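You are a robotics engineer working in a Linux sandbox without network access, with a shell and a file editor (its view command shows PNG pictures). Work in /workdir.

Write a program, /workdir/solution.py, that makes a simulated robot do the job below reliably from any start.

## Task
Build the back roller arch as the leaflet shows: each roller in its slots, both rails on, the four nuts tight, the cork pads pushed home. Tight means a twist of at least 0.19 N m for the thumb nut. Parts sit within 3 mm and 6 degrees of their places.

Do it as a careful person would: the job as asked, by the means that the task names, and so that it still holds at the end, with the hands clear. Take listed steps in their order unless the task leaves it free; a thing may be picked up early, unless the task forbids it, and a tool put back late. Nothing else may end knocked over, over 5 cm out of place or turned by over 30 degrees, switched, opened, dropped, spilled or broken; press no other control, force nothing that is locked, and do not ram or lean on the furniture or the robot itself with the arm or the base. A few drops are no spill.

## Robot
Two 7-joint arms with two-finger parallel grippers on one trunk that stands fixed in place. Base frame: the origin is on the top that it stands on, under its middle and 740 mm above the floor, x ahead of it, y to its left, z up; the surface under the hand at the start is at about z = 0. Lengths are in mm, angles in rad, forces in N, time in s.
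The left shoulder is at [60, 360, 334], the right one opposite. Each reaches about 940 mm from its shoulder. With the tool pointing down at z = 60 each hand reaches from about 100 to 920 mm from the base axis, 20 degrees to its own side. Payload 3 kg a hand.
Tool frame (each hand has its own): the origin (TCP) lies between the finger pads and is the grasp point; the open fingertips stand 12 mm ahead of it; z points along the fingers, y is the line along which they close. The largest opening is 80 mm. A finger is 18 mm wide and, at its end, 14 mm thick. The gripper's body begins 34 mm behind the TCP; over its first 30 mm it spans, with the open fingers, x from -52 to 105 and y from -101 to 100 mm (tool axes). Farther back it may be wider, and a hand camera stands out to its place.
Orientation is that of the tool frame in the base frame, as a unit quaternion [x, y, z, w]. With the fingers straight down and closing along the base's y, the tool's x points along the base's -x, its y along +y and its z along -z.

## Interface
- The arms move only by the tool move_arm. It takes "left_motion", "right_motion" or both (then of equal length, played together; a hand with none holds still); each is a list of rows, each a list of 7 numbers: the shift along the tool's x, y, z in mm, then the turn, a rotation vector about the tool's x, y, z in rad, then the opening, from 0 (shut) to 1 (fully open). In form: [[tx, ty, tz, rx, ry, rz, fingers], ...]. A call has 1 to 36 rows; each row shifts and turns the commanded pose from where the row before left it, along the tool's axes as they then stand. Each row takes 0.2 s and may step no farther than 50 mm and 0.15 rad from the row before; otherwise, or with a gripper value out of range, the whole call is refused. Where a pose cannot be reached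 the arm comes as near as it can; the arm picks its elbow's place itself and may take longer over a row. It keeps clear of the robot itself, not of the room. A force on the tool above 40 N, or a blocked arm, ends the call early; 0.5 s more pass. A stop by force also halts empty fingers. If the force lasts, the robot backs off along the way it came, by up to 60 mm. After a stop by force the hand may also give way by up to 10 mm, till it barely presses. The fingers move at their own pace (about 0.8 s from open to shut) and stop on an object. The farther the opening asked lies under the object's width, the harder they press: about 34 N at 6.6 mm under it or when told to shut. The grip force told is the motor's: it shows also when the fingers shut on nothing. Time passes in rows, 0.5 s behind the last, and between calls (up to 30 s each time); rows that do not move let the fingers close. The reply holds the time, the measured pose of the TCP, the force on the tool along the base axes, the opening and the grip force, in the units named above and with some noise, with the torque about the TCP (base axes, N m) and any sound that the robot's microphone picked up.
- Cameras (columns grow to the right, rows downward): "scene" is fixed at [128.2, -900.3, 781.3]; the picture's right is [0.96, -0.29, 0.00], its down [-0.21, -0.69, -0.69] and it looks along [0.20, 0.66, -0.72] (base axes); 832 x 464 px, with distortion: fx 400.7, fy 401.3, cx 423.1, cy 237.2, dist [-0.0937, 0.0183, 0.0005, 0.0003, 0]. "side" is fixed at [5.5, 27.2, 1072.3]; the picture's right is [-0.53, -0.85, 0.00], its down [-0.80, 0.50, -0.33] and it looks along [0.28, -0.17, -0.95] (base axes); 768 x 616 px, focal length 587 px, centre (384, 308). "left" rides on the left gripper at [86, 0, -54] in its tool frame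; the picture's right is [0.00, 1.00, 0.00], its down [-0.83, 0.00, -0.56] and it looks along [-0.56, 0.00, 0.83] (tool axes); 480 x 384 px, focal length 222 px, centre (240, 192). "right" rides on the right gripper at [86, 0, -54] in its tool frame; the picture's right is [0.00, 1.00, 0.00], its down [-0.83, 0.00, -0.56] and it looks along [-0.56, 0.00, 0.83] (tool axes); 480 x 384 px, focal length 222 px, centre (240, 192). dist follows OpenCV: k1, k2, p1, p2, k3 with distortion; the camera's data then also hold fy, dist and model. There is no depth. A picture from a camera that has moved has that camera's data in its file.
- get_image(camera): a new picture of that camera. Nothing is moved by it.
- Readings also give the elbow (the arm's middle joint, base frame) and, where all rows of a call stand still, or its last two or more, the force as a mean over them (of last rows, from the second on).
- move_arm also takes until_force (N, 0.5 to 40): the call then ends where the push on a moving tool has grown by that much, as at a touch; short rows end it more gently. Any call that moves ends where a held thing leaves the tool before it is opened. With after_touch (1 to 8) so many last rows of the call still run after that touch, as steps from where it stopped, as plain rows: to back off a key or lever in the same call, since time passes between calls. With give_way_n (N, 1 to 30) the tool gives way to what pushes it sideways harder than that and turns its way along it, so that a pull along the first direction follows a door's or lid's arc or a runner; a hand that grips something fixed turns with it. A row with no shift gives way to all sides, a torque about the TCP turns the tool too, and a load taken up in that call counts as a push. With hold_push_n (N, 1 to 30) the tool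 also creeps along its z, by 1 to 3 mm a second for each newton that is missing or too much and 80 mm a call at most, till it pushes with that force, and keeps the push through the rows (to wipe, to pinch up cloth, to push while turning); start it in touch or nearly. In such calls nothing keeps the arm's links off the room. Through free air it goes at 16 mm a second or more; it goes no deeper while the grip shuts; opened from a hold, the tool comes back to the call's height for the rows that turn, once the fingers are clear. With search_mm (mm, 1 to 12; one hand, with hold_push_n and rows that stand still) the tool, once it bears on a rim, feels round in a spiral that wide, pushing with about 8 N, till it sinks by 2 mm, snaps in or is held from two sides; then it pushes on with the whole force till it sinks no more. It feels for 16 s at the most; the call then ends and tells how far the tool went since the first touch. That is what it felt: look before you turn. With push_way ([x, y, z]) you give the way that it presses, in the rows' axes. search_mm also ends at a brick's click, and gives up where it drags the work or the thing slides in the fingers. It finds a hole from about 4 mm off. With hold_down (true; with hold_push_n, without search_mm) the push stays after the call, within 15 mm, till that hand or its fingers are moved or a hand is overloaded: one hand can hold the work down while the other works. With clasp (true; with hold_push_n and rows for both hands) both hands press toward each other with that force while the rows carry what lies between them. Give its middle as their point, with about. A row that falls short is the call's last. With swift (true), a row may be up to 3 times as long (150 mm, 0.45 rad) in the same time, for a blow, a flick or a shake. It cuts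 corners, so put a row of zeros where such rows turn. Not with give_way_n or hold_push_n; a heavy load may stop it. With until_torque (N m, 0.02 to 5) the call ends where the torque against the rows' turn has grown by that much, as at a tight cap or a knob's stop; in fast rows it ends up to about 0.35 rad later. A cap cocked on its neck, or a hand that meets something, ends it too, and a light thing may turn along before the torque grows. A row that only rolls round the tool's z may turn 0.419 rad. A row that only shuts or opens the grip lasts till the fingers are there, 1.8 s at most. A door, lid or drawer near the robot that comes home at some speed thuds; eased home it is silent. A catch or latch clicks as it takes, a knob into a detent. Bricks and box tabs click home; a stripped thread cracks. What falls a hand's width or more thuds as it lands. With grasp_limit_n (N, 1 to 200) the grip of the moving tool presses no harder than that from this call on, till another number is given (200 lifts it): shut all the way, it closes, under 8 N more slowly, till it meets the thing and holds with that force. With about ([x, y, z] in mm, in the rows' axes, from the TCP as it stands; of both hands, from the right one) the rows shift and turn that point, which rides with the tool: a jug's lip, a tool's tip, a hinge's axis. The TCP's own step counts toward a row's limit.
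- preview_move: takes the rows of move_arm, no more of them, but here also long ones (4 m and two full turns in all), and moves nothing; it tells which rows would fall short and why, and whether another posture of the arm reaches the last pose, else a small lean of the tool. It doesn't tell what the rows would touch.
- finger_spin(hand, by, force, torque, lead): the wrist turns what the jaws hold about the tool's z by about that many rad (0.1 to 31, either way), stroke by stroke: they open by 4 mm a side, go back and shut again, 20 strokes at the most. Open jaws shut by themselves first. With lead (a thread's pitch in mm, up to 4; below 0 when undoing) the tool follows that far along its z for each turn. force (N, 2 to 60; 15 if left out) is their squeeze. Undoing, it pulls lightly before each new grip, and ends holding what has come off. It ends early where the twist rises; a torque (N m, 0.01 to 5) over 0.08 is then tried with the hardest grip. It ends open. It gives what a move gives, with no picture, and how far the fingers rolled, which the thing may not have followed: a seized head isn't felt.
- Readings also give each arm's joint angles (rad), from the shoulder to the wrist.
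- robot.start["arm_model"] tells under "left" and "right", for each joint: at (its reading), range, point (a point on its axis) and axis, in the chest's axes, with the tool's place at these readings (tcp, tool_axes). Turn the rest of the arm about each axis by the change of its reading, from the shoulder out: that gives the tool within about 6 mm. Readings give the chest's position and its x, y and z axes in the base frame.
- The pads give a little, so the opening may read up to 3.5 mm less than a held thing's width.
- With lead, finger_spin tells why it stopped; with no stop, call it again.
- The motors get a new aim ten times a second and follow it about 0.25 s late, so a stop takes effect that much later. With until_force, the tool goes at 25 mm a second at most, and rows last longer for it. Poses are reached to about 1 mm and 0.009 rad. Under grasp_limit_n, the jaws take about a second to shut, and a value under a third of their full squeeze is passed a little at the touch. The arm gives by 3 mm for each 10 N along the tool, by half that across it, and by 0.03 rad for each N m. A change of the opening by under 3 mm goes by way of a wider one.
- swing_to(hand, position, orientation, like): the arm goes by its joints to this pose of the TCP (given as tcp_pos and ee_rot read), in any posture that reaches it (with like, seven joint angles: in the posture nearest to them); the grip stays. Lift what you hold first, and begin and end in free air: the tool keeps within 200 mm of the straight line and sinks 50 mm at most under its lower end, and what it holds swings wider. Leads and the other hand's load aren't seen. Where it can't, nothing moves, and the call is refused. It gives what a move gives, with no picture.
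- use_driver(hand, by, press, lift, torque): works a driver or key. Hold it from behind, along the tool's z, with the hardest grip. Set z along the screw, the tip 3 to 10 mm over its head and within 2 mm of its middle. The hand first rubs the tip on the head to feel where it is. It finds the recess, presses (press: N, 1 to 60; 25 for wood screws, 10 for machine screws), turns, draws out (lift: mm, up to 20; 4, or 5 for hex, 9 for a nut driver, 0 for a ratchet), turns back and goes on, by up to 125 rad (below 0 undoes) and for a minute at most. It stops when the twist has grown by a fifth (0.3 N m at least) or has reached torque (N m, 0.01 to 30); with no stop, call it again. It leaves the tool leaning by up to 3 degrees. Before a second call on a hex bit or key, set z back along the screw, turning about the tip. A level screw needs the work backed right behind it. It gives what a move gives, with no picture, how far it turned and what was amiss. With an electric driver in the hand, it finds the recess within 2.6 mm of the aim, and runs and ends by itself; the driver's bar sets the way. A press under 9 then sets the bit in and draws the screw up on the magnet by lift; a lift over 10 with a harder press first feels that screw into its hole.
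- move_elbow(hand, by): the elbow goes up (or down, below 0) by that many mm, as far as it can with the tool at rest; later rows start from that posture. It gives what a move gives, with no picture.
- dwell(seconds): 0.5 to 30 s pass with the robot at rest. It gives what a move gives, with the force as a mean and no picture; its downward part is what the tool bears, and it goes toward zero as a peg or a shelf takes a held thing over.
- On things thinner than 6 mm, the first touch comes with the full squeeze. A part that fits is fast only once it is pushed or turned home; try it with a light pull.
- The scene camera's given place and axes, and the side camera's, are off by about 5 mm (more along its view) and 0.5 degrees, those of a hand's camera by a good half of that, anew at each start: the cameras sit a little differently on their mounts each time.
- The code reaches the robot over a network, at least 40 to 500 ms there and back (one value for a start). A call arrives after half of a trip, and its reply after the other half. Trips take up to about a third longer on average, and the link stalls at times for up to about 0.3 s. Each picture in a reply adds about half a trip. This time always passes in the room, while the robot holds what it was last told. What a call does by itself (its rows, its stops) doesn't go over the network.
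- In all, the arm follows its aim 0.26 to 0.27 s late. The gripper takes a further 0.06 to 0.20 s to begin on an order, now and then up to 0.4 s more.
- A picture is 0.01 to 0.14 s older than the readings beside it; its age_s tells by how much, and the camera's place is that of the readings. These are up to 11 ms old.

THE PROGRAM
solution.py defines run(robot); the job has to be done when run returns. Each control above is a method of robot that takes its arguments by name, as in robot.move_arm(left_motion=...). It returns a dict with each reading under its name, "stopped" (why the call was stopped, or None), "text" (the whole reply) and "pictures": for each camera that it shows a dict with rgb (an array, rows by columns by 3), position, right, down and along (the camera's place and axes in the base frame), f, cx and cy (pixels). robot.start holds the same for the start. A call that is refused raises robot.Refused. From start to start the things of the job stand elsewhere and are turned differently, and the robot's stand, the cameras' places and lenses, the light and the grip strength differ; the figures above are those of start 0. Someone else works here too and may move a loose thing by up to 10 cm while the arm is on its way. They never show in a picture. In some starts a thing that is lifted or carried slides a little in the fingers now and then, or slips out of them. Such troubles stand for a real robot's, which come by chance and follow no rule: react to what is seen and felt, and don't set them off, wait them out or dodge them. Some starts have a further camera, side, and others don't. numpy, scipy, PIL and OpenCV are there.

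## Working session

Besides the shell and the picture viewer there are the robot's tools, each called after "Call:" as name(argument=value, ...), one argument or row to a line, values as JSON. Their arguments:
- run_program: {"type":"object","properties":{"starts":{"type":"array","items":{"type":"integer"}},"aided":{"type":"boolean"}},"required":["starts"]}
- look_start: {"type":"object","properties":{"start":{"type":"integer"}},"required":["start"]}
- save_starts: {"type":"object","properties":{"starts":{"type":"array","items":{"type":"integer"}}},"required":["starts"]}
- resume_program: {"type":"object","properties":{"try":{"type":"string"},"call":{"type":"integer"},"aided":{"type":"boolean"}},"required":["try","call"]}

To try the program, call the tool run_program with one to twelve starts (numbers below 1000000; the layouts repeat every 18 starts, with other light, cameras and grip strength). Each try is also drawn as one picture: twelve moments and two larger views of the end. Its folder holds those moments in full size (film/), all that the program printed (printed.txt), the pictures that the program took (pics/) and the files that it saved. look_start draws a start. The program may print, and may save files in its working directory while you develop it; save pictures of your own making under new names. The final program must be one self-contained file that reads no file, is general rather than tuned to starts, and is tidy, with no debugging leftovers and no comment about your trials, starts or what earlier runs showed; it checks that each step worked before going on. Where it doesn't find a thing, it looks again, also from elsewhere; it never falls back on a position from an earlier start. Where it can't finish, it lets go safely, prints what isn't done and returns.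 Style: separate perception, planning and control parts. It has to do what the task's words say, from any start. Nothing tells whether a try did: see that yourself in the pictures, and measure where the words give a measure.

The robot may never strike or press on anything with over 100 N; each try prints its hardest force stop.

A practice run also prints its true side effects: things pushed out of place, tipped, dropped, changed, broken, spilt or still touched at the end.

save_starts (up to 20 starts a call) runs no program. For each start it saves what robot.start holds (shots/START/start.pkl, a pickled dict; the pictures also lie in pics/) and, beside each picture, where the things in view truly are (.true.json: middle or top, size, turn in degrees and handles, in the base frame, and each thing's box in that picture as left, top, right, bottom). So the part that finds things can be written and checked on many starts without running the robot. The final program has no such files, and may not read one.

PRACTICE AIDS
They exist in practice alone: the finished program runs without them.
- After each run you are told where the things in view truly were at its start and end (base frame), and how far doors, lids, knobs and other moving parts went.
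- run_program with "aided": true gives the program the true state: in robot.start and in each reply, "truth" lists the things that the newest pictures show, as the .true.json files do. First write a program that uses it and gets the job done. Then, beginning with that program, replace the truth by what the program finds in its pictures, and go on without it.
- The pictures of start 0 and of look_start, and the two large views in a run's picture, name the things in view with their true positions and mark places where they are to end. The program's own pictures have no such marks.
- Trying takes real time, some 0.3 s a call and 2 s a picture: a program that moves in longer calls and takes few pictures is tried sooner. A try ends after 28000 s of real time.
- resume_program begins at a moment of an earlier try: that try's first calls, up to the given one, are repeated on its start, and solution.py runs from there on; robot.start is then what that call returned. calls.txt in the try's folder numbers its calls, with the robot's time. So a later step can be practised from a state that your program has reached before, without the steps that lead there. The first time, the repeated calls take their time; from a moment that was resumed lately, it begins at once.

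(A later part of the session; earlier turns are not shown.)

```bash
cd /workdir && tail -n 90 solution.py
```

```text
LOG=open('log.txt','w')
def P(*a): print(*a,file=LOG,flush=True)
class Bot1(Bot):
    def __init__(s,robot):
        Bot.__init__(s,robot)
        s.K={h:Kinematics(robot.start['arm_model'][h],[0,0,334]) for h in('left','right')}
        s.cmd={h:s.meas(h) for h in s.K}
    def meas(s,h): return Bot.pose(s,h)
    def pose(s,h): return s.cmd[h]
    def rep(s,h,tag,t0):
        p,R=s.cmd[h]; q,Q=s.meas(h)
        P(tag,h[0],'t',s.last['t'],p.round(1),'err',(q-p).round(1),(Rot.from_matrix(Q@R.T).as_rotvec()*1000).round(0),'F',s.last[h+'_force'],'M',s.last[h+'_wrist_torque'],'gap',s.last[h+'_finger_gap'],round(time.time()-t0,1),'STOP' if s.last['stopped'] else ''); s.say()
    def go(s,h,p,R=None,step=45,still=0,**k):
        t0=time.time()
        p=np.array(p,float)
        if R is None: R=s.pose(h)[1]
        rows=s.rows(h,p,R,step)+[[0,0,0,0,0,0,s.open[h]]]*still
        for i in range(0,len(rows),36):
            s.last=s.r.move_arm(**{h+'_motion':rows[i:i+36]},**k)
            if s.last['stopped']: break
        s.cmd[h]=(p,R)
        s.rep(h,'go',t0)
        if s.last['stopped']: s.cmd[h]=s.meas(h)
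    def still(s,h,n=2):
        t0=time.time()
        s.last=s.r.move_arm(**{h+'_motion':[[0,0,0,0,0,0,s.open[h]]]*n}); s.rep(h,'still',t0)
    def grip(s,h,mm,n=1,**k):
        t0=time.time();s.open[h]=mm/80
        s.last=s.r.move_arm(**{h+'_motion':[[0,0,0,0,0,0,mm/80]]*n},**k); s.rep(h,'grip',t0)
    def swing(s,h,p,R,q3=0.0):
        t0=time.time()
        K=s.K[h];p=np.array(p,float);Q=K.postures(pose(p,R),0.01)
        if len(Q)==0: P('no posture',p); return False
        m=np.minimum(Q-K.low,K.high-Q)
        c=(Q[:,2]-q3)**2+0.1*Q[:,0]**2+10*(np.abs(Q[:,4])>2)+(np.maximum(0,0.1-m)**2).sum(1)*100
        q=Q[np.argmin(c)];q0=np.array(s.last[h+'_joint angles'])
        try: s.last=s.r.swing_to(hand=h,position=p.tolist(),orientation=Rot.from_matrix(R).as_quat().tolist(),like=q.tolist())
        except s.r.Refused as e: P('REFUSED',p,q,e); s.save(); raise
        s.cmd[h]=(p,R); s.rep(h,'swing',t0); P('    want',q,'dq',np.array(s.last[h+'_joint angles'])-q,'travel',np.abs(q-q0).max().round(2))
        return True
    def look(s,h,target,dist,yaw,off,tag=''):
        """camera aimed at target; off = angle of the view from straight down"""
        R=tool(yaw,34.2-off+10); a=R@np.array([-0.41,0,0.912])
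        p=np.array(target)-a*dist-R@np.array([86,0,-53.7])
        if s.swing(h,p,R): s.still(h,1); s.pic(h,tag)
    def exact(s,h):
        """pose from a picture's camera axes and the TCP reading"""
        return s.meas(h)
    def fine(s,h,p,R=None,n=2):
        p=np.array(p,float); R=s.cmd[h][1] if R is None else R
        s.go(h,p,R,still=2)
        for i in range(n):
            q,Q=s.meas(h); c,C=s.cmd[h]
            if np.abs(q-p).max()<0.3: break
            s.go(h,c+p-q,C,still=2)
        c,C=s.cmd[h]; s.cmd[h]=(p,R)
    def say(s):
        x=[l for l in s.last['text'].split('\n') if not l.startswith(('left_','right_','chest','t:','left joints','right joints','stops so'))]
        if x: P('   SAY',x)

def run(robot):
    b=Bot1(robot); b.open={'left':0,'right':0}
    FT=pose((348.08,-169.76,0),rz(np.radians(-88.30)))
    def F(x,y,z): return FT[:3,:3]@[x,y,z]+FT[:3,3]
    def tr(h,tag,names):
        r=b.pic(h,tag); P('TRUE',[(t['name'][-4:],t['centre'],t['yaw'],t['tilt']) for t in r['truth'] if t['name'] in names and t['centre'][2]>30])
    b.go('left',F(0,66,72),step=1.5,until_force=6); b.go('left',b.cmd['left'][0],still=10,hold_push_n=4,push_way=list(b.cmd['left'][1].T@[0,0,-1.])); b.grip('left',26); b.go('left',F(0,66,150)); tr('left','railon',['curved rail','arch frame'])
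    b.swing('left',[380,200,300],tool(0,0))
    b.swing('right',F(166,66,130),tool(0,0)); b.swing('right',F(166,66,130),tool(150,0)); b.swing('right',F(166,66,68),tool(150,0))
    b.go('right',F(166,66,45),step=1,until_force=4)
    b.go('right',b.cmd['right'][0],still=5,hold_push_n=5); b.cmd['right']=b.meas('right')
    r=robot.preview_move(right_motion=[[0,0,0,0,0,0.4,0]]*14); P(r)
    for i in range(11):
        t0=time.time()
        b.last=robot.move_arm(right_motion=[[0,0,0.06,0,0,0.4,0]]*10,until_torque=0.15); b.rep('right','turn',t0); P(b.last['right_joint angles'])
        if b.last['stopped']:
            b.still('right',3); tr('right','spin',['thumb nut'])
            for k in range(6):
                b.last=robot.move_arm(right_motion=[[0,0,0,0,0,0.04,0]]*3+[[0]*7]*2); b.rep('right','tight',t0)
                if abs(b.last['right_wrist_torque'][2])>0.33: break
            break
        b.last=robot.move_arm(right_motion=[[0,0,0,0,0,0,0.42]]+[[0,0,0,0,0,-0.4,0.42]]*10+[[0]*6+[0.42]]+[[0]*7]); b.rep('right','back',t0)
    b.grip('right',40); b.cmd['right']=b.meas('right'); b.go('right',F(166,66,150)); tr('right','spin',['thumb nut','arch frame'])
    b.swing('right',F(0,-66,150),tool(91.7,0)); b.grip('right',26); b.swing('right',F(0,-66,84.5),tool(91.7,0)); b.grip('right',0); b.pic('right','held'); b.go('right',F(0,-66,130),step=5); tr('right','held',['curved rail'])
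    b.swing('right',F(0,-66,230),tool(45,0)); b.still('right',30); b.swing('right',F(0,-66,130),tool(91.7,0)); tr('right','held',['curved rail'])
    b.swing('right',[380,-450,300],tool(91.7,0))
    b.swing('left',F(0,-66,150),tool(-88.3,0)); b.go('left',F(20,-66,100)); b.go('left',F(20,-66,68)); b.grip('left',0)
    for k in range(3): b.go('left',F(20,-76-10*k,68),step=4)
    b.grip('left',30); b.go('left',F(20,-96,150)); tr('left','slid',['arch frame'])
    b.save()
```

Call:
resume_program(
  try="007_start0",
  call=226,
  aided=true,
)

```text
start 0: the program ran to its end; ended at 399 s after 66 calls; force stops 5, the hardest at 43 N; side effects: ra rail0 is still touched; picture: runs/008_start0/film.png
truly, at the start (base frame, mm): arch frame middle [348.0, -170.0, 37.0], turned -88.0 degrees; smooth roller middle [275.0, 159.0, 24.0], turned -90.0 degrees; ridged roller middle [275.0, 215.0, 24.0], turned -90.0 degrees; ball roller middle [275.0, -463.0, 24.0], turned -94.0 degrees; ridged roller middle [272.0, -518.0, 24.0], turned -94.0 degrees; ball roller middle [275.0, 103.0, 24.0], turned -90.0 degrees; ridged roller middle [265.0, -630.0, 24.0], turned -94.0 degrees; smooth roller middle [228.0, -224.0, 18.0], turned 175.0 degrees; curved rail middle [134.0, -98.0, 26.0], turned -91.0 degrees; cork pad middle [347.0, 288.0, 14.0], turned 86.0 degrees; curved rail middle [465.0, -180.0, 26.0], turned -90.0 degrees; cork pad middle [449.0, 217.0, 14.0], turned 26.0 degrees; thumb nut middle [421.0, -448.0, 8.0], turned 95.0 degrees; thumb nut middle [433.0, -521.0, 8.0], turned 73.0 degrees; thumb nut middle [598.0, -417.0, 8.0], turned -152.0 degrees; thumb nut middle [487.0, -432.0, 8.0], turned -139.0 degrees
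truly, at the end (base frame, mm): arch frame middle [339.0, -171.0, 37.0], turned -88.0 degrees; smooth roller middle [275.0, 159.0, 24.0], turned -90.0 degrees; ridged roller middle [337.0, -91.0, 54.0], turned -88.0 degrees; ball roller middle [275.0, -463.0, 24.0], turned -94.0 degrees; ridged roller middle [272.0, -518.0, 24.0], turned -94.0 degrees; ball roller middle [275.0, 103.0, 24.0], turned -90.0 degrees; ridged roller middle [265.0, -630.0, 24.0], turned -94.0 degrees; smooth roller middle [228.0, -224.0, 18.0], turned 175.0 degrees; curved rail middle [377.0, -451.0, 271.0], turned -88.0 degrees; curved rail middle [456.0, -167.0, 9.0], turned -90.0 degrees; cork pad middle [449.0, 217.0, 14.0], turned 26.0 degrees; thumb nut middle [421.0, -448.0, 8.0], turned 95.0 degrees; thumb nut middle [433.0, -521.0, 8.0], turned 73.0 degrees; thumb nut middle [598.0, -417.0, 8.0], turned -152.0 degrees; thumb nut middle [410.0, -335.0, 44.0], turned 97.0 degrees; long roller rest middle [270.0, -546.0, 16.0], turned -94.0 degrees
```

```bash
cd /workdir && cat dev/fit0.py dev/fitframe.py dev/t2.py dev/t4.py dev/t5.py tmp/lay.py tmp/mont.py
```

```text
import numpy as np, cv2, pickle, sys
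from scipy.spatial import ConvexHull
from scipy.spatial.transform import Rotation as Rot
from scipy.optimize import least_squares
from scipy.ndimage import gaussian_filter1d
sys.path.insert(0,'/workdir/tmp')
from mont import mont
np.set_printoptions(precision=2,suppress=True,linewidth=170)
def pose(p=(0,0,0),R=None):
    o=np.eye(4);o[:3,3]=p
    if R is not None:o[:3,:3]=R
    return o
def tw(v): return pose(v[:3],Rot.from_rotvec(np.array(v[3:])/1000).as_matrix())
def flat(x,y,a,z=0): return pose((x,y,z),Rot.from_rotvec([0,0,np.radians(a)]).as_matrix())
def ap(T,p): return p@T[:3,:3].T+T[:3,3]
def campose(p):
    R=np.stack([p['right'],p['down'],p['along']],1);u,s,vt=np.linalg.svd(R)
    return pose(p['position'],u@vt)
def proj(C,P,f=222.4,c=(239.5,191.5)):
    q=(P-C[:3,3])@C[:3,:3]
    return q[:,:2]/np.maximum(q[:,2:],1)*f+c
def box(x,y,z): return np.array([(a,b,c) for a in x for b in y for c in z],float)
def prism(xz,y): return np.array([(a,b,c) for a,c in xz for b in y],float)
def lathe(prof,axis=2,at=(0,0,0),n=24):
    a=np.arange(n)*2*np.pi/n
    P=np.array([(r*np.cos(t),r*np.sin(t),h) for h,r in prof for t in a])
    if axis==0:P=P[:,[2,0,1]]
    return P+at
class Mesh:
    def __init__(s,pieces,step=3):
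        s.planes=[];I=[];J=[];Tt=[];N1=[];N2=[];PC=[];off=0
        for k,v in enumerate(pieces):
            h=ConvexHull(v);s.planes.append(np.unique(h.equations.round(6),axis=0))
            for f,(sx,nb) in enumerate(zip(h.simplices,h.neighbors)):
                for e in range(3):
                    g=nb[e]
                    if g<f or h.equations[f,:3]@h.equations[g,:3]>0.99999: continue
                    i,j=np.delete(sx,e);n=max(1,int(round(np.linalg.norm(v[i]-v[j])/step)))
                    for t in (np.arange(n)+.5)/n:
                        I.append(i+off);J.append(j+off);Tt.append(t);N1.append(h.equations[f,:3]);N2.append(h.equations[g,:3]);PC.append(k)
            off+=len(v)
        s.I,s.J,s.t,s.n1,s.n2,s.pc=map(np.array,(I,J,Tt,N1,N2,PC))
        P,_=s.pts(pieces);keep=np.ones(len(P),bool)
        for k,pl in enumerate(s.planes): keep&=~(((P@pl[:,:3].T+pl[:,3]).max(1)<0.05)&(s.pc!=k))
        for a in 'I J t n1 n2 pc'.split(): setattr(s,a,getattr(s,a)[keep])
    def pts(s,pieces):
        V=np.vstack(pieces);d=V[s.J]-V[s.I]
        return V[s.I]+d*s.t[:,None],d/np.linalg.norm(d,axis=1,keepdims=True)
    def hides(s,P,eye):
        hid=np.zeros(len(P),bool);D=eye-P
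        for pl in s.planes:
            a=P@pl[:,:3].T+pl[:,3]+0.05;b=D@pl[:,:3].T
            with np.errstate(all='ignore'): t=-a/b
            hid|=np.maximum(np.where(b<0,t,0).max(1),0)<np.minimum(np.where(b>=0,t,1).min(1),1)
        return hid
FM=np.ones((384,480),np.uint8)
for sg in(0,1):
    pl=np.array([(0,345),(80,285),(105,248),(160,248),(165,290),(150,325),(95,384),(0,384)])
    if sg: pl[:,0]=480-pl[:,0]
    cv2.fillPoly(FM,[pl],0)
def measure(img,uv,n,rng):
    s=np.arange(-rng-2,rng+2.01,0.25)
    t=np.stack([-n[:,1],n[:,0]],1)
    pr=0
    for o in(-0.7,0,0.7):
        g=(uv[:,None]+n[:,None]*s[None,:,None]+o*t[:,None]).astype(np.float32)
        pr=pr+cv2.remap(img.astype(np.float32),g[...,0],g[...,1],cv2.INTER_LINEAR,borderMode=cv2.BORDER_REPLICATE)/3
    g=np.linalg.norm(gaussian_filter1d(pr,2.2,axis=1,order=1),axis=2)*4
    pk=(g[:,1:-1]>=g[:,:-2])&(g[:,1:-1]>g[:,2:])&(np.abs(s[1:-1])<=rng)
    sc=np.where(pk,np.sqrt(g[:,1:-1])*np.exp(-(s[1:-1]/rng)**2),0)
    k=sc.argmax(1)+1;r=np.arange(len(k))
    a,b,c=g[r,k-1],g[r,k],g[r,k+1]
    return s[k]+0.25*0.5*(a-c)/np.minimum(a-2*b+c,-1e-6),np.where(sc.max(1)>0,b,0)
def solve(views,objs,prm,free,rngs=(6,4,3,2,1.5,1.5),prior={},out=None,show=None,scale=2,perview=False,crop=None):
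    """objs: list of (shape_fn(prm), pose_fn(prm)); views: dict(img,C,cam)"""
    def cam(p,i):
        v=views[i];C=v['C']@tw([p.get(v['cam']+str(k),0) for k in range(6)])
        return pose([p.get(f'v{i}_{k}',0) for k in range(3)])@C
    def pj(p,i,P): return proj(cam(p,i),P,p.get('f',222.4),(p.get('cx',239.5),p.get('cy',191.5)))
    for k in free: prm.setdefault(k,0.0)
    for rng in rngs:
        cache={};obs=[];vis=[]
        ms=[cache.setdefault(f,None) or cache.__setitem__(f,Mesh(f(prm))) or cache[f] for f,_ in objs]
        Ts=[g(prm) for _,g in objs]
        for i,v in enumerate(views):
            C=cam(prm,i);im=cv2.resize(v['img'][...,::-1],None,fx=scale,fy=scale,interpolation=cv2.INTER_CUBIC);alluv=[]
            for o,(f,g) in enumerate(objs):
                if 'only' in v and o not in v['only']: continue
                m=ms[o];T=Ts[o];P,D=m.pts(f(prm));eye=ap(np.linalg.inv(T),C[:3,3])
                a=((eye-P)*m.n1).sum(1);b=((eye-P)*m.n2).sum(1)
                idx=np.nonzero((a*b<0)|((a>0)&(b>0)&((m.n1*m.n2).sum(1)<0.6)))[0]
                W=ap(T,P[idx]);uv=pj(prm,i,W)
                ok=(uv>4).all(1)&(uv<(475,379)).all(1)&((W-C[:3,3])@C[:3,2]>10);ok[ok]=v.get('mask',FM)[uv[ok,1].astype(int),uv[ok,0].astype(int)]>0
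                for o2 in range(len(objs)):
                    if 'only' in v and o2 not in v['only']: continue
                    Ti=np.linalg.inv(Ts[o2]);ok[ok]=~ms[o2].hides(ap(Ti,W[ok]),ap(Ti,C[:3,3]))
                idx=idx[ok];uv=uv[ok]
                if len(idx)<3: continue
                t=pj(prm,i,ap(T,P[idx]+D[idx]*0.1))-uv;ln=np.linalg.norm(t,axis=1,keepdims=True);t/=ln;n=np.stack([-t[:,1],t[:,0]],1)
                d,gm=measure(v['img'],uv,n,rng);k=gm>6
                obs.append((i,o,idx[k],(uv+n*d[:,None])[k],n[k],np.minimum(gm[k]/25,1)*np.minimum(1,ln[k,0]*15)))
                alluv.append(uv)
                for q,kk,dd in zip(uv,k,d): cv2.circle(im,tuple((((q+.5)*scale-.5)*16).round().astype(int)),8,(0,255,0) if kk and abs(dd)<0.6 else (0,0,255),-1,16,4)
            if crop and alluv:
                c=np.clip(np.vstack(alluv).mean(0),crop,(480-crop,384-crop)).astype(int)*scale;im=im[c[1]-crop*scale:c[1]+crop*scale,c[0]-crop*scale:c[0]+crop*scale]
            vis.append(im)
        def res(x):
            p=dict(prm,**dict(zip(free,x)));PW=[ap(g(p),ms[o].pts(f(p))[0]) for o,(f,g) in enumerate(objs)]
            r=[((pj(p,i,PW[o][idx])-q)*n).sum(1)*w for i,o,idx,q,n,w in obs]
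            return np.concatenate(r+[(x-x0)*0.05]+[[(p[k]-m)/s for k,(m,s) in prior.items()]])
        x0=np.array([prm[k] for k in free],float)
        if free:
            r=least_squares(res,x0,loss='cauchy',f_scale=max(0.25,rng/5),max_nfev=8)
            prm.update(zip(free,r.x))
    if free: print('n',len(r.fun),'med',np.median(np.abs(r.fun)).round(3),' '.join(f'{k}={prm[k]:.2f}' for k in free if k[0]!='v'))
    if out: mont([vis[k] for k in show],out,2 if not crop else 4)
    return prm
def load(run,tags=None):
    return [dict(img=l['pictures'][l['cam']]['rgb'],C=campose(l['pictures'][l['cam']]),cam=l['cam'][0],last=l['last'],tag=l['tag'],hand=l['cam']) for l in pickle.load(open(f'/workdir/runs/{run}/log.pkl','rb')) if tags is None or l['tag'] in tags]
Rc=np.array([[0,-0.8274,-0.5616],[1,0,0],[0,-0.5616,0.8274]]);MOUNT=pose([86,0,-53.7],Rc)
def load2(run,tags=None):
    V=load(run,tags)
    for v in V:
        T=v['C']@np.linalg.inv(MOUNT);T[:3,3]=v['last'][v['hand']+'_tcp_pos'];v['C']=T@MOUNT;v['T']=T
    return V
def he(): return {k:v for k,v in pickle.load(open('/workdir/tmp/p_tcp.pkl','rb')).items() if k[0] in 'lr'}
def tri(obs):
    H=he();A=0;b=0
    for v,uv in obs:
        C=v['C']@tw([H[v['cam']+str(k)] for k in range(6)]);d=C[:3,:3]@[(uv[0]-239.5)/222.4,(uv[1]-191.5)/222.4,1];d/=np.linalg.norm(d)
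        N=np.eye(3)-np.outer(d,d);A=A+N;b=b+N@C[:3,3]
    return np.linalg.solve(A,b)
def onz(v,uv,z):
    H=he();C=v['C']@tw([H[v['cam']+str(k)] for k in range(6)]);d=C[:3,:3]@[(uv[0]-239.5)/222.4,(uv[1]-191.5)/222.4,1]
    return C[:3,3]+d*(z-C[2,3])/d[2]
from fit0 import *
def frame(p):
    g=lambda k:p[k]
    def top(x): u=(x/p['xa'])**2; return p['H']-(p['H']-p['h0'])*(u*(1-p['b4'])+p['b4']*u*u)
    out=[]
    for sy in(1,-1):
        y=(sy*p['Wi'],sy*p['W'])
        for sx in(1,-1):
            S=np.array([sx,1,1])
            out.append(box((p['xa'],p['L']),y,(0,p['h0']))*S)
            for k in range(4):
                a=k*p['pitch']+p['s'];b=(k+1)*p['pitch']-p['s'];c=p['c']
                pr=[(a,0),(a,top(a)-p['cz']),(a+c,top(a+c))]
                pr+=[((a+b)/2,top((a+b)/2)),(b-c,top(b-c)),(b,top(b)-p['cz']),(b,0)] if k<3 else [(p['xa'],p['h0']),(p['xa'],0)]
                out.append(prism(pr,y)*S)
            out.append(lathe([(p['h0'],p['rs']),(p['hs']-2,p['rs']),(p['hs'],p['rs']-1.2)],at=(sx*p['xs'],sy*p['ys'],0),n=16))
            out.append(lathe([(p['hb'],p['rp']),(p['hp']-1,p['rp']),(p['hp'],p['rp']-1)],at=(sx*p['xp'],sy*p['yp'],0),n=16))
        for k in range(-3,4): out.append(box((k*p['pitch']-p['s'],k*p['pitch']+p['s']),y,(0,p['d%d'%abs(k)])))
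        out.append(box((sy*p['xb'],sy*p['Lb']),(-p['Wi'],p['Wi']),(p.get('zb',0),p['hb'])))
    return out
if __name__=='__main__':
    V=load('004_start0',['frame'])
    p=dict(L=185,Lb=185,W=75,Wi=57,h0=28,xa=150,H=75,b4=0.05,pitch=42,s=4.6,c=1.2,cz=3,d0=62,d1=58,d2=48,d3=29,xb=149,hb=24,xs=168,ys=66,rs=3,hs=50,xp=167,yp=26,rp=4,hp=34,x=348,y=-170,a=-88)
    ob=[(frame,lambda p:flat(p['x'],p['y'],p['a']))]
    he=[c+str(k) for c in 'lr' for k in range(6)]
    solve(V,ob,p,['x','y','a']+he,(6,4))
    solve(V,ob,p,list(p),(4,3,2,2,1.5,1.5),out='/workdir/tmp/m.png',show=[7,8,14,15])
    pickle.dump(p,open('/workdir/tmp/pf.pkl','wb'))
from fitframe import *
p0=pickle.load(open('/workdir/tmp/pf2.pkl','rb'))
V4=load('004_start0',['frame','rail','pad','held']);V3=load('003_start0')
V=V4+V3
FR=frame(p0);fr=(lambda p:FR,lambda p:flat(p0['x'],p0['y'],p0['a']))
base={k:v for k,v in p0.items() if k[0] in 'v' or k in 'l0 l1 l2 l3 l4 l5 r0 r1 r2 r3 r4 r5 f cx cy'.split()}
def rail(p):
    out=[];y=(-p['w'],p['w']);xs=np.linspace(-p['xa'],p['xa'],21);z=p['H']*(1-(xs/p['xa'])**2)
    for i in range(20): out.append(prism([(xs[i],z[i]),(xs[i+1],z[i+1]),(xs[i],z[i]+p['t2']),(xs[i+1],z[i+1]+p['t2'])],y))
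    for s in(1,-1):
        out.append(box((s*p['xa'],s*p['L']),y,(0,p['t'])))
        out.append(lathe([(p['t']-1,p['rh']),(p['t']+0.1,p['rh'])],at=(s*p['xh'],0,0),n=16))
    return out
def both(ps): return ps+[q*[-1,1,1] for q in ps]
def shaft(p): return both([lathe([(50,p['ra']),(p['La']-1,p['ra']),(p['La'],p['ra']-1)],0)])+[lathe([(-20,p['rw']),(20,p['rw'])],0)]
def smooth(p): return shaft(p)+both([lathe([(p['x0'],p['r']-p['c']),(p['x0']+p['c'],p['r']),(p['x1']-p['c'],p['r']),(p['x1'],p['r']-p['c'])],0,n=32)])
def ball(p):
    t=np.linspace(0.2,np.pi-0.2,14)
    return shaft(p)+both([lathe(list(zip(p['bx']+p['ba']*np.cos(t),p['br']*np.sin(t))),0,n=32)])
def ridged(p):
    o=[]
    for k in range(5):
        c=p['gx']+(k-2)*p['gp'];h=p['gp']/2
        o.append(lathe([(c-h,p['g0']),(c-p['gf'],p['g1']),(c+p['gf'],p['g1']),(c+h,p['g0'])],0,n=32))
    return shaft(p)+both(o)
def nut(p): return [lathe([(p['n0'],p['nr']),(p['n1'],p['nr'])],n=32),lathe([(p['n1']-1,p['nh']),(p['n1']+.1,p['nh'])],n=16)]
def at(n,z=0): return lambda p:flat(p[n+'x'],p[n+'y'],p.get(n+'a',0),p.get(n+'z',z))
w=sys.argv[1]
if w=='rail':
    q=dict(w=9,xa=145,H=45,t=6,t2=6,L=185,xh=166,rh=3.5,Ax=134,Ay=-98,Aa=-91,Bx=465,By=-180,Ba=-90)
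    solve(V[:18],[(rail,at('A')),(rail,at('B')),fr],dict(base,**q),list(q),(3,2,1.5,1.5),out='/workdir/tmp/m1.png',show=[16,17])
if w=='roll':
    q=dict(ra=4,La=74,rw=8,x0=13,x1=55,r=18,c=1.5,bx=34,ba=21,br=17.5,gx=34,gp=8.4,g0=14,g1=18,gf=1,Ax=275,Ay=159,Aa=0,Az=24,Bx=275,By=103,Ba=0,Bz=24,Cx=275,Cy=215,Ca=0,Cz=24,Dx=228,Dy=-224,Da=85,Dz=18)
    b={k:v for k,v in base.items() if k[0]!='v'}
    solve(V3[1:6]+[V3[11],V4[7],V4[16]],[(smooth,at('A')),(ball,at('B')),(ridged,at('C')),(smooth,at('D'))],dict(b,**q),list(q),(4,3,2,1.5,1.5),out='/workdir/tmp/m2.png',show=[2,4])
if w=='nut':
    q=dict(n0=5,n1=15,nr=13,nh=3,Ax=421,Ay=-448,Bx=487,By=-432,Cx=433,Cy=-521,Dx=598,Dy=-417)
    b={k:v for k,v in base.items() if k[0]!='v'}
    solve([V3[12]]+V3[16:19]+[V4[7]],[(nut,at(c)) for c in 'ABCD'],dict(b,**q),list(q),(4,3,2,1.5,1.5),out='/workdir/tmp/m3.png',show=[2,3])
from fit0 import *
V4=load2('004_start0');V3=load2('003_start0')
def at(n,z=0): return lambda p:flat(p[n+'x'],p[n+'y'],p.get(n+'a',0),p.get(n+'z',z))
def pad(p):
    v=lathe([(s*x,r) for s in(1,-1) for x,r in[(p['x1'],p['r1']),(p['x2'],p['r2']),(p['x3'],p['r3'])]],0,n=32)
    v[:,2]=np.maximum(v[:,2]*p['k']+p['zc'],0)
    return [v]
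q=dict(x1=25,r1=17,x2=41,r2=15,x3=46,r3=10,k=0.85,zc=13,Ax=347,Ay=288,Aa=-4,Bx=449,By=217,Ba=-64)
VV=[V3[k] for k in(1,2,4,6,7,8)]+[V4[18]]
solve(VV,[(pad,at('A')),(pad,at('B'))],dict(he(),**q),list(q),(5,4,3,2,2,1.5,1.5),out='/workdir/tmp/m1.png',show=[4,5])
def rack(p):
    o=[]
    for s in(1,-1):
        y=(s*p['Wi'],s*p['W']);e=[-p['L'],-56-p['s'],-56+p['s'],-p['s'],p['s'],56-p['s'],56+p['s'],p['L']]
        for k in range(7): o.append(box(y,e[k:k+2],(0,20 if k%2 else p['H'])))
    return o+[box((-p['Wi'],p['Wi']),(-p['b'],p['b']),(0,p['hb']))]
RL=[lathe([(s*14,18),(s*56,18)],0,(0,y,24)) for s in(1,-1) for y in(-56,0,56)]
q=dict(Wi=58,W=74,L=75,s=5.5,H=30,b=15,hb=4,Ax=274.8,Ay=159.4,Aa=0.1)
solve(V3[0:7]+[V4[8],V4[9]],[(rack,at('A'))],dict(he(),**q),list(q),(5,4,3,2,2,1.5,1.5),out='/workdir/tmp/m2.png',show=[3,6])
print('leaf bottom corners',onz(V4[7],(117,226),0),onz(V4[8],(220,322),0),onz(V4[7],(69,218),0),onz(V3[12],(194,293),0))
mont([V4[k]['img'][...,::-1] for k in(0,3,4,5,9,11,13,20)],'/workdir/tmp/m3.png',4,1,labels=(0,3,4,5,9,11,13,20))
cv2.imwrite('../tmp/m.png',np.vstack([cv2.imread('../tmp/m1.png')[250:600],cv2.imread('../tmp/m2.png')[100:560]]))
from fit0 import *
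V4=load2('004_start0');V3=load2('003_start0')
d=pickle.load(open('/workdir/shots/0/start.pkl','rb'))
S=[dict(img=d['pictures'][c]['rgb'],C=campose(d['pictures'][c]),cam=c[0]) for c in('left','right')]
def leaf(p): return [ap(pose((0,0,p['z0']),Rot.from_rotvec([0,np.radians(p['lean']),0]).as_matrix()),box((0,2),(-p['w'],p['w']),(0,p['h'])))]
for lean in(20,25,30,35):
    n=np.array([np.cos(np.radians(lean))*np.cos(.057),np.cos(np.radians(lean))*np.sin(.057),-np.sin(np.radians(lean))]);c=S[0]['C'][:3,3];g=onz(S[0],(460,301),0)
    print(lean,c+(g-c)*((np.array([513,-147,0])-c)@n)/((g-c)@n))
q=dict(x=513,y=-147,a=3.3,lean=30,w=210,h=297,z0=2)
solve(V4[:16]+S+V3[:1],[(leaf,lambda p:flat(p['x'],p['y'],p['a']))],dict(he(),**q),list(q),(12,8,5,4,3,2,2,1.5,1.5),out='/workdir/tmp/m.png',show=[16,17],scale=1)
import json,glob,numpy as np,cv2,pickle,sys
def truth(i):
    T={}
    for f in glob.glob(f'/workdir/shots/{i}/pics/*.true.json'):
        for t in json.load(open(f))['things']:
            T[(t['name'],tuple(t['centre']))]=t
    return list(T.values())
if __name__=='__main__':
  ims=[]
  col={'arch frame':(60,140,200),'smooth roller':(40,40,140),'ridged roller':(120,200,240),'ball roller':(160,160,0),'curved rail':(20,60,100),'cork pad':(0,120,255),'thumb nut':(0,200,200)}
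  for i in range(18):
    im=np.full((260,440,3),255,np.uint8)
    def P(x,y): return (int(180-y*0.3),int(240-x*0.3))
    d=pickle.load(open(f'shots/{i}/start.pkl','rb'))
    T=truth(i)
    for t in T:
        c=np.array(t['centre'][:2]);a=np.radians(t['yaw']);s=t['size']
        u=np.array([np.cos(a),np.sin(a)]);v=np.array([-u[1],u[0]])
        pts=[P(*(c+u*s[0]/2*p+v*s[1]/2*q)) for p,q in[(1,1),(1,-1),(-1,-1),(-1,1)]]
        cv2.fillPoly(im,[np.array(pts)],col.get(t['name'],(0,0,0)))
        if t['tilt']!=0 or t['name'] not in col: print(i,t)
    for y in(360,-360): cv2.circle(im,P(60,y),25,(0,0,0))
    cv2.circle(im,P(0,0),12,(0,0,0))
    cv2.putText(im,str(i),(5,20),0,0.7,(0,0,0),2); cv2.rectangle(im,(0,0),(439,259),(0,0,0))
    ims.append(im)
    fr=[t for t in T if t['name']=='arch frame'][0]
    print(i,len(T),fr['centre'],fr['yaw'],fr['size'],[(t['centre'][:2],t['yaw']) for t in T if t['name']=='curved rail'],d['left_tcp_pos'],d['right_tcp_pos'],list(d['pictures']),d['pictures']['scene']['position'])
  cv2.imwrite('tmp/lay.png',np.vstack([np.hstack(ims[k*4:k*4+4]+[ims[0]*0]*(4-len(ims[k*4:k*4+4]))) for k in range(5)]))
import sys,cv2,numpy as np
def mont(ims,out,cols=4,scale=1.0,labels=None):
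    ims=[cv2.resize(i,None,fx=scale,fy=scale,interpolation=cv2.INTER_CUBIC if scale>1 else cv2.INTER_AREA) for i in ims]
    H=max(i.shape[0] for i in ims);W=max(i.shape[1] for i in ims)
    ims=[cv2.copyMakeBorder(i,0,H-i.shape[0],0,W-i.shape[1],0) for i in ims]
    for k,i in enumerate(ims): cv2.putText(i,str(labels[k] if labels else k),(4,16),0,0.5,(0,255,255),1)
    while len(ims)%cols: ims.append(ims[0]*0)
    cv2.imwrite(out,np.vstack([np.hstack(ims[k:k+cols]) for k in range(0,len(ims),cols)]))
if __name__=='__main__':
    fs=sys.argv[4:]
    mont([cv2.imread(f) for f in fs],sys.argv[1],int(sys.argv[2]),float(sys.argv[3]),[f.split('/')[-1] for f in fs])
```

```bash
cd /workdir && cut -c1-330 runs/008_start0/log.txt
```

```text
go l t 259.4 [ 414.1 -167.8   72. ] err [ 0.3  0.  29.5] [3. 0. 0.] F [-0.4, -0.8, 0.6] M [-0.01, -0.03, -0.01] gap 17.7 1.3 STOP
   SAY ["stopped in row 6 (left hand): the force on the tool changed by as much as was asked; the commanded pose now lies on the row's line, as far along as the tool got"]
go l t 262.2 [ 414.4 -167.8  101.5] err [ 0.  -0.1  0. ] [0. 0. 0.] F [0.3, 0.6, 2.2] M [0.04, 0.02, 0.01] gap 17.7 2.2 
grip l t 263.2 [ 414.4 -167.8  101.5] err [-0.1 -0.1 -1.8] [0. 0. 0.] F [-0.9, -0.1, -1.5] M [0.0, -0.01, -0.02] gap 25.3 0.8 
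go l t 264.2 [ 414.1 -167.8  150. ] err [-0.3  0.7 -1.5] [-3. -0. -0.] F [-0.6, -0.6, -0.8] M [-0.03, 0.02, 0.0] gap 25.3 0.7 
TRUE [('rame', [347.0, -170.0, 37.0], -88.0, 0), ('rail', [281.0, -171.0, 56.0], -88.0, 0)]
swing l t 266.7 [380. 200. 300.] err [0.  0.2 0. ] [-2. -4. -2.] F [-1.1, -0.2, 0.6] M [0.01, 0.02, -0.03] gap 25.3 1.2 
    want [ 0.421 -0.56   0.042  2.702  0.026  0.999  0.442] dq [-0.    -0.002  0.     0.003 -0.    -0.004 -0.002] travel 1.02
swing r t 269.0 [ 419.  -333.7  130. ] err [ 0.1 -0.3 -0.3] [4. 0. 4.] F [-0.5, -0.7, -0.3] M [-0.02, -0.01, -0.01] gap 25.3 1.2 
    want [ 0.07  -0.117  0.004  2.854  0.001  0.405  0.072] dq [-0.016  0.     0.015  0.001  0.013 -0.002 -0.014] travel 1.12
swing r t 273.3 [ 419.  -333.7  130. ] err [-0.1 -0.3 -0.3] [ 4. -1. -0.] F [0.9, -0.2, -1.0] M [0.03, 0.0, -0.03] gap 25.2 2.1 
    want [ 0.061 -0.117  0.013  2.854  0.004  0.405 -2.548] dq [ 0.065  0.    -0.071  0.001 -0.013 -0.002  0.009] travel 2.61
swing r t 274.5 [ 419.  -333.7   68. ] err [0.  0.3 0.2] [ 4. -1. -0.] F [-0.3, -0.2, 0.0] M [0.01, 0.01, -0.06] gap 25.2 1.0 
    want [ 0.055  0.123  0.015  2.835 -0.01   0.184 -2.538] dq [-0.01  -0.001  0.011  0.001  0.01  -0.002 -0.008] travel 0.24
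go r t 276.6 [ 419.  -333.7   45. ] err [ 0.2 -0.1 17.4] [ 4. -1. -2.] F [-0.1, -0.6, 0.9] M [0.0, 0.03, 0.03] gap 25.2 1.0 STOP
   SAY ["stopped in row 8 (right hand): the force on the tool changed by as much as was asked; the commanded pose now lies on the row's line, as far along as the tool got"]
go r t 278.4 [ 419.2 -333.8   62.4] err [0.2 0.  0. ] [0. 0. 0.] F [-2.3, -0.2, 6.2] M [0.02, 0.09, -0.02] gap 25.2 1.1 
{'stopped': None, 'text': 'every row is in reach', 'every row is in reach': '', 'truth': [{'name': 'arch frame', 'centre': [347.0, -170.0, 37.0], 'size': [370.0, 150.0, 75.0], 'yaw': -88.0, 'tilt': 0, 'foot_top_z': [0.0, 75.0]}, {'name': 'smooth roller', 'centre': [275.0, 159.0, 24.0], 'size': [36.0, 148.0, 36.0], 'yaw': -90.0, 
turn r t 281.1 [ 419.4 -333.8   62.4] err [-1.1  0.  -3.1] [  -2.    1. 2296.] F [-1.2, -2.2, -0.9] M [-0.01, 0.01, -0.01] gap 25.2 2.1 
[0.909, 0.23, -0.668, 2.789, 0.674, 0.222, 0.963]
back r t 285.1 [ 419.4 -333.8   62.4] err [ 0.2  0.2 -3.6] [-6. -0. -2.] F [-0.9, -1.8, 0.9] M [0.01, 0.01, 0.03] gap 24.8 3.8 
turn r t 287.6 [ 419.4 -333.8   62.4] err [-0.1  1.  -4.2] [  -6.   -3. 2278.] F [0.7, 2.3, -0.4] M [0.07, -0.01, -0.04] gap 24.8 2.5 
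[0.922, 0.241, -0.67, 2.782, 0.721, 0.223, 0.946]
back r t 291.6 [ 419.4 -333.8   62.4] err [-0.2  0.6 -3.6] [-7. -2.  6.] F [-0.2, -0.4, 0.1] M [0.02, 0.0, 0.02] gap 24.7 4.0 
turn r t 294.2 [ 419.4 -333.8   62.4] err [ 0.  -0.7 -4.4] [  -4.   -6. 2276.] F [-1.2, -2.9, 5.0] M [-0.02, 0.02, 0.02] gap 24.7 2.5 
[0.904, 0.239, -0.66, 2.782, 0.723, 0.222, 0.939]
back r t 298.6 [ 419.4 -333.8   62.4] err [-0.3  0.5 -5.4] [ 0. -0.  6.] F [0.0, -1.2, 0.2] M [-0.02, 0.02, 0.02] gap 24.6 4.1 
turn r t 301.2 [ 419.4 -333.8   62.4] err [-1.  -1.2 -6. ] [  -2.    1. 2275.] F [-0.5, -5.4, 0.1] M [-0.01, 0.0, -0.04] gap 24.6 1.9 
[0.906, 0.244, -0.658, 2.78, 0.724, 0.223, 0.942]
back r t 305.8 [ 419.4 -333.8   62.4] err [-0.6  0.3 -5.9] [-6.  8.  6.] F [-1.9, -1.9, 0.0] M [-0.01, 0.04, 0.0] gap 24.7 3.6 
turn r t 308.4 [ 419.4 -333.8   62.4] err [-0.4 -0.1 -6.5] [  -6.   -3. 2274.] F [-1.6, -0.7, 5.0] M [0.02, 0.02, -0.02] gap 24.6 1.9 
[0.894, 0.248, -0.642, 2.779, 0.738, 0.218, 0.932]
back r t 313.2 [ 419.4 -333.8   62.4] err [ 0.   0.2 -7.2] [-7. -2.  2.] F [0.2, -1.1, -0.4] M [0.0, 0.0, -0.01] gap 24.9 4.1 
turn r t 315.8 [ 419.4 -333.8   62.4] err [-0.5  0.8 -7.7] [  -3.   -4. 2281.] F [-2.4, -0.4, 4.9] M [0.0, 0.05, -0.01] gap 24.9 2.4 
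[0.883, 0.251, -0.628, 2.775, 0.745, 0.218, 0.923]
back r t 320.6 [ 419.4 -333.8   62.4] err [-0.6  0.7 -8.1] [-5. -3.  6.] F [0.0, -1.1, 1.1] M [-0.02, -0.01, -0.01] gap 25.1 4.3 
turn r t 323.2 [ 419.4 -333.8   62.4] err [-0.3 -0.2 -8.9] [  -4.   -6. 2284.] F [-0.1, 0.1, 0.6] M [0.01, 0.02, 0.02] gap 25.1 2.5 
[0.843, 0.248, -0.593, 2.777, 0.74, 0.209, 0.918]
back r t 327.6 [ 419.4 -333.8   62.4] err [ 0.   0.1 -9.4] [-6. -0. -0.] F [0.2, -0.6, -0.1] M [0.04, -0.01, -0.03] gap 25.1 4.0 
turn r t 330.3 [ 419.4 -333.8   62.4] err [ -0.2  -0.1 -10.1] [  -6.   -6. 2281.] F [-1.2, 1.5, 0.5] M [-0.03, 0.0, 0.0] gap 25.1 2.6 
[0.84, 0.255, -0.586, 2.775, 0.752, 0.206, 0.915]
back r t 334.3 [ 419.4 -333.8   62.4] err [ -0.1  -0.5 -10.2] [-5.  5.  4.] F [0.1, 0.8, -0.9] M [0.05, -0.01, -0.01] gap 25.2 4.0 
turn r t 336.9 [ 419.4 -333.8   62.4] err [  0.   -0.1 -10.8] [  -6.   -6. 2276.] F [-1.4, -2.9, -0.1] M [-0.01, 0.06, -0.01] gap 25.2 2.2 
[0.864, 0.265, -0.604, 2.77, 0.787, 0.211, 0.892]
back r t 341.2 [ 419.4 -333.8   62.4] err [ -0.9  -0.1 -11.1] [-3.  3.  0.] F [-1.5, -2.2, 0.7] M [-0.03, -0.02, -0.01] gap 25.1 3.7 
turn r t 343.8 [ 419.4 -333.8   62.4] err [ -0.4  -0.8 -11.7] [  -5.   -1. 2276.] F [-0.1, -3.6, 0.3] M [0.05, 0.0, -0.01] gap 25.1 2.3 
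[0.867, 0.269, -0.607, 2.768, 0.785, 0.211, 0.895]
back r t 347.8 [ 419.4 -333.8   62.4] err [ -0.6  -0.3 -11.8] [-6. -0. -0.] F [1.4, 1.1, -0.6] M [-0.02, 0.02, 0.04] gap 24.8 3.8 
turn r t 349.4 [ 419.4 -333.8   62.4] err [ -0.9  -0.7 -12.2] [   -5.     4. -1454.] F [0.6, -2.4, -0.4] M [-0.05, -0.05, -0.03] gap 24.8 1.8 STOP
   SAY ['stopped in row 5 (right hand): the torque grew by the amount asked; the commanded pose is now the measured one']
[0.26, 0.199, -0.138, 2.819, 0.199, 0.129, -1.234]
still r t 350.6 [ 419.4 -333.8   62.4] err [ -0.8  -0.8 -12.2] [   -5.     4. -1451.] F [-0.2, -0.7, 0.0] M [0.02, -0.02, -0.2] gap 24.9 1.0 
TRUE [(' nut', [419.0, -334.0, 44.0], 100.0, 0)]
tight r t 352.3 [ 419.4 -333.8   62.4] err [ -0.3  -0.3 -12.2] [   -5.     2. -1552.] F [-0.2, -0.7, -0.5] M [-0.03, -0.01, 0.26] gap 25.0 4.6 
tight r t 353.9 [ 419.4 -333.8   62.4] err [ -0.5  -0.7 -12.1] [   -4.     5. -1673.] F [0.4, 0.3, -0.7] M [0.01, 0.01, 0.25] gap 25.2 5.7 
tight r t 355.4 [ 419.4 -333.8   62.4] err [ -0.5  -0.6 -12.1] [   -2.     4. -1797.] F [0.2, -0.1, -0.7] M [0.01, 0.01, 0.2] gap 25.1 6.8 
tight r t 357.0 [ 419.4 -333.8   62.4] err [  0.2  -0.1 -12.2] [   -1.     7. -1918.] F [-0.5, 2.3, 0.3] M [-0.01, 0.03, 0.15] gap 24.9 8.0 
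tight r t 358.6 [ 419.4 -333.8   62.4] err [ -0.5  -0.3 -12.1] [   -1.     5. -2034.] F [-0.3, -0.7, -0.2] M [0.0, -0.06, 0.21] gap 24.7 9.1 
tight r t 360.2 [ 419.4 -333.8   62.4] err [ -0.5  -0.4 -12.1] [    1.     4. -2160.] F [-0.6, 0.1, -0.8] M [0.0, 0.0, 0.16] gap 24.9 10.3 
grip r t 361.2 [ 419.4 -333.8   62.4] err [ -0.5  -0.6 -12.1] [    1.     4. -2160.] F [-0.7, -0.9, 0.1] M [0.02, -0.02, 0.04] gap 39.9 0.9 
go r t 362.6 [ 419.  -333.7  150. ] err [ 0.7 -1.1  0.4] [0. 0. 0.] F [0.4, 0.2, 0.2] M [0.0, 0.02, -0.03] gap 39.7 0.6 
TRUE [('rame', [348.0, -170.0, 37.0], -88.0, 0), (' nut', [418.0, -334.0, 44.0], 97.0, 0)]
swing r t 365.6 [ 282.1 -171.7  150. ] err [-0.   0.4  0.5] [-1. -1.  4.] F [0.9, -0.3, 0.2] M [-0.01, 0.02, -0.02] gap 39.7 0.8 
    want [ 0.09  -0.523  0.825  3.023  0.696  0.609 -1.358] dq [ 0.004  0.001 -0.006 -0.002 -0.008  0.     0.004] travel 1.3
grip r t 366.6 [ 282.1 -171.7  150. ] err [0.1 0.4 0.5] [-0.  3.  1.] F [-0.6, 0.2, 0.0] M [0.03, -0.01, 0.03] gap 25.9 0.3 
swing r t 368.0 [ 282.1 -171.7   84.5] err [ 0.2  0.5 -0.3] [ 1. -4.  1.] F [0.1, 0.2, -0.2] M [0.01, 0.0, 0.06] gap 25.9 0.7 
    want [-0.013 -0.107  0.856  3.036  0.435  0.193 -1.188] dq [-0.114 -0.01   0.142 -0.004  0.089  0.002 -0.062] travel 0.42
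grip r t 369.2 [ 282.1 -171.7   84.5] err [-0.1  0.4 -0.3] [ 1. -1.  1.] F [-1.9, 0.8, -0.5] M [-0.13, 0.03, -0.08] gap 18.0 0.8 
go r t 371.9 [ 282.1 -171.7  130. ] err [ 0.3 -0.8  0.2] [ 1. -1.  4.] F [-0.5, 0.0, -0.4] M [-0.01, 0.02, 0.01] gap 17.6 2.0 
TRUE [('rail', [280.0, -173.0, 102.0], -88.0, 7)]
swing r t 374.4 [ 282.1 -171.7  230. ] err [-0.1 -0.4  0.1] [-1.  2.  0.] F [-0.2, -0.5, -0.8] M [-0.01, 0.0, 0.04] gap 17.6 1.4 
    want [ 0.577 -0.701  0.153  2.989  0.131  0.853 -0.178] dq [-0.001 -0.002  0.001 -0.001 -0.     0.002 -0.004] travel 1.18
still r t 380.9 [ 282.1 -171.7  230. ] err [-0.1 -0.4  0. ] [-1.  2.  3.] F [0.4, 0.0, 0.2] M [0.03, -0.01, 0.02] gap 17.6 2.6 
swing r t 383.3 [ 282.1 -171.7  130. ] err [-0.3 -0.1 -0.2] [-3. -0.  1.] F [0.3, 0.3, -0.6] M [0.03, -0.01, 0.02] gap 17.5 1.2 
    want [ 0.113 -0.394  0.795  3.033  0.641  0.476 -1.318] dq [-0.005 -0.002  0.008  0.     0.003  0.002 -0.001] travel 1.14
TRUE [('rail', [279.0, -173.0, 101.0], -88.0, 7)]
swing r t 385.6 [ 380. -450.  300.] err [-0.1 -0.8 -0.1] [0. 0. 1.] F [-0.2, -0.7, -0.3] M [0.01, -0.01, -0.01] gap 17.5 1.2 
    want [-0.245 -0.655 -0.029  2.769 -0.02   1.028 -1.858] dq [-0.027  0.002  0.024 -0.001  0.017  0.    -0.016] travel 0.83
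swing l t 387.9 [ 282.1 -171.7  150. ] err [ 0.1 -0.2 -0.2] [ 3.  0. -4.] F [0.3, 0.5, -0.5] M [-0.07, 0.05, 0.01] gap 25.3 1.2 
    want [ 1.071  0.342  0.105  2.123 -0.056  0.679 -0.328] dq [ 0.015  0.002 -0.014 -0.002  0.007  0.003 -0.009] travel 0.9
go l t 388.9 [ 282.7 -191.7  100. ] err [-0.2 -0.8  0.6] [ 1.  1. -4.] F [-0.9, -0.2, 0.0] M [0.0, -0.01, 0.0] gap 25.3 0.8 
go l t 389.8 [ 282.7 -191.7   68. ] err [-0.3 -0.9 18.6] [ 1.  4. -4.] F [0.5, -1.5, 1.2] M [0.01, 0.04, 0.01] gap 25.3 0.6 STOP
   SAY ['stopped in row 1 (left hand): the force on the tool passed its limit at 40 N (the readings are from after the stop); the commanded pose is now the measured one']
grip l t 391.0 [ 282.4 -192.6   86.6] err [0.1 0.1 0.2] [ 0. -3. -0.] F [-1.3, -0.9, 0.8] M [0.02, 0.03, 0.04] gap 0.1 0.8 
go l t 392.9 [ 272.7 -192.    68. ] err [ 7.9 -1.9 18.8] [ 6. -8. -3.] F [-3.6, 0.8, 2.3] M [0.02, 0.0, 0.0] gap 0.7 1.6 STOP
   SAY ['stopped in row 6 (left hand): the force on the tool passed its limit at 43 N (the readings are from after the stop); the commanded pose is now the measured one']
go l t 394.9 [ 262.7 -192.3   68. ] err [15.6 -1.6 18.8] [ -7. -13.   6.] F [0.5, 0.5, 3.3] M [0.04, 0.03, -0.05] gap 0.0 1.7 STOP
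   SAY ['stopped in row 7 (left hand): the force on the tool passed its limit at 40 N (the readings are from after the stop); the commanded pose is now the measured one']
go l t 397.2 [ 252.7 -192.6   68. ] err [10.  -2.6 18.6] [ -3. -28.  14.] F [-0.8, -1.2, 1.8] M [-0.03, -0.03, 0.0] gap 1.9 2.1 STOP
   SAY ['stopped in row 8 (left hand): the force on the tool passed its limit at 42 N (the readings are from after the stop); the commanded pose is now the measured one']
grip l t 398.2 [ 262.7 -195.2   86.6] err [ 0.1  0.2 -0.2] [-1.  1. -0.] F [-0.2, -0.1, 0.2] M [0.01, 0.01, 0.05] gap 30.0 0.6 
go l t 399.3 [ 252.7 -192.6  150. ] err [-0.2  1.   1.7] [-6.  6. -0.] F [0.3, -0.3, -0.1] M [0.01, 0.06, 0.0] gap 30.0 0.5 
TRUE [('rame', [339.0, -171.0, 37.0], -88.0, 0)]
```

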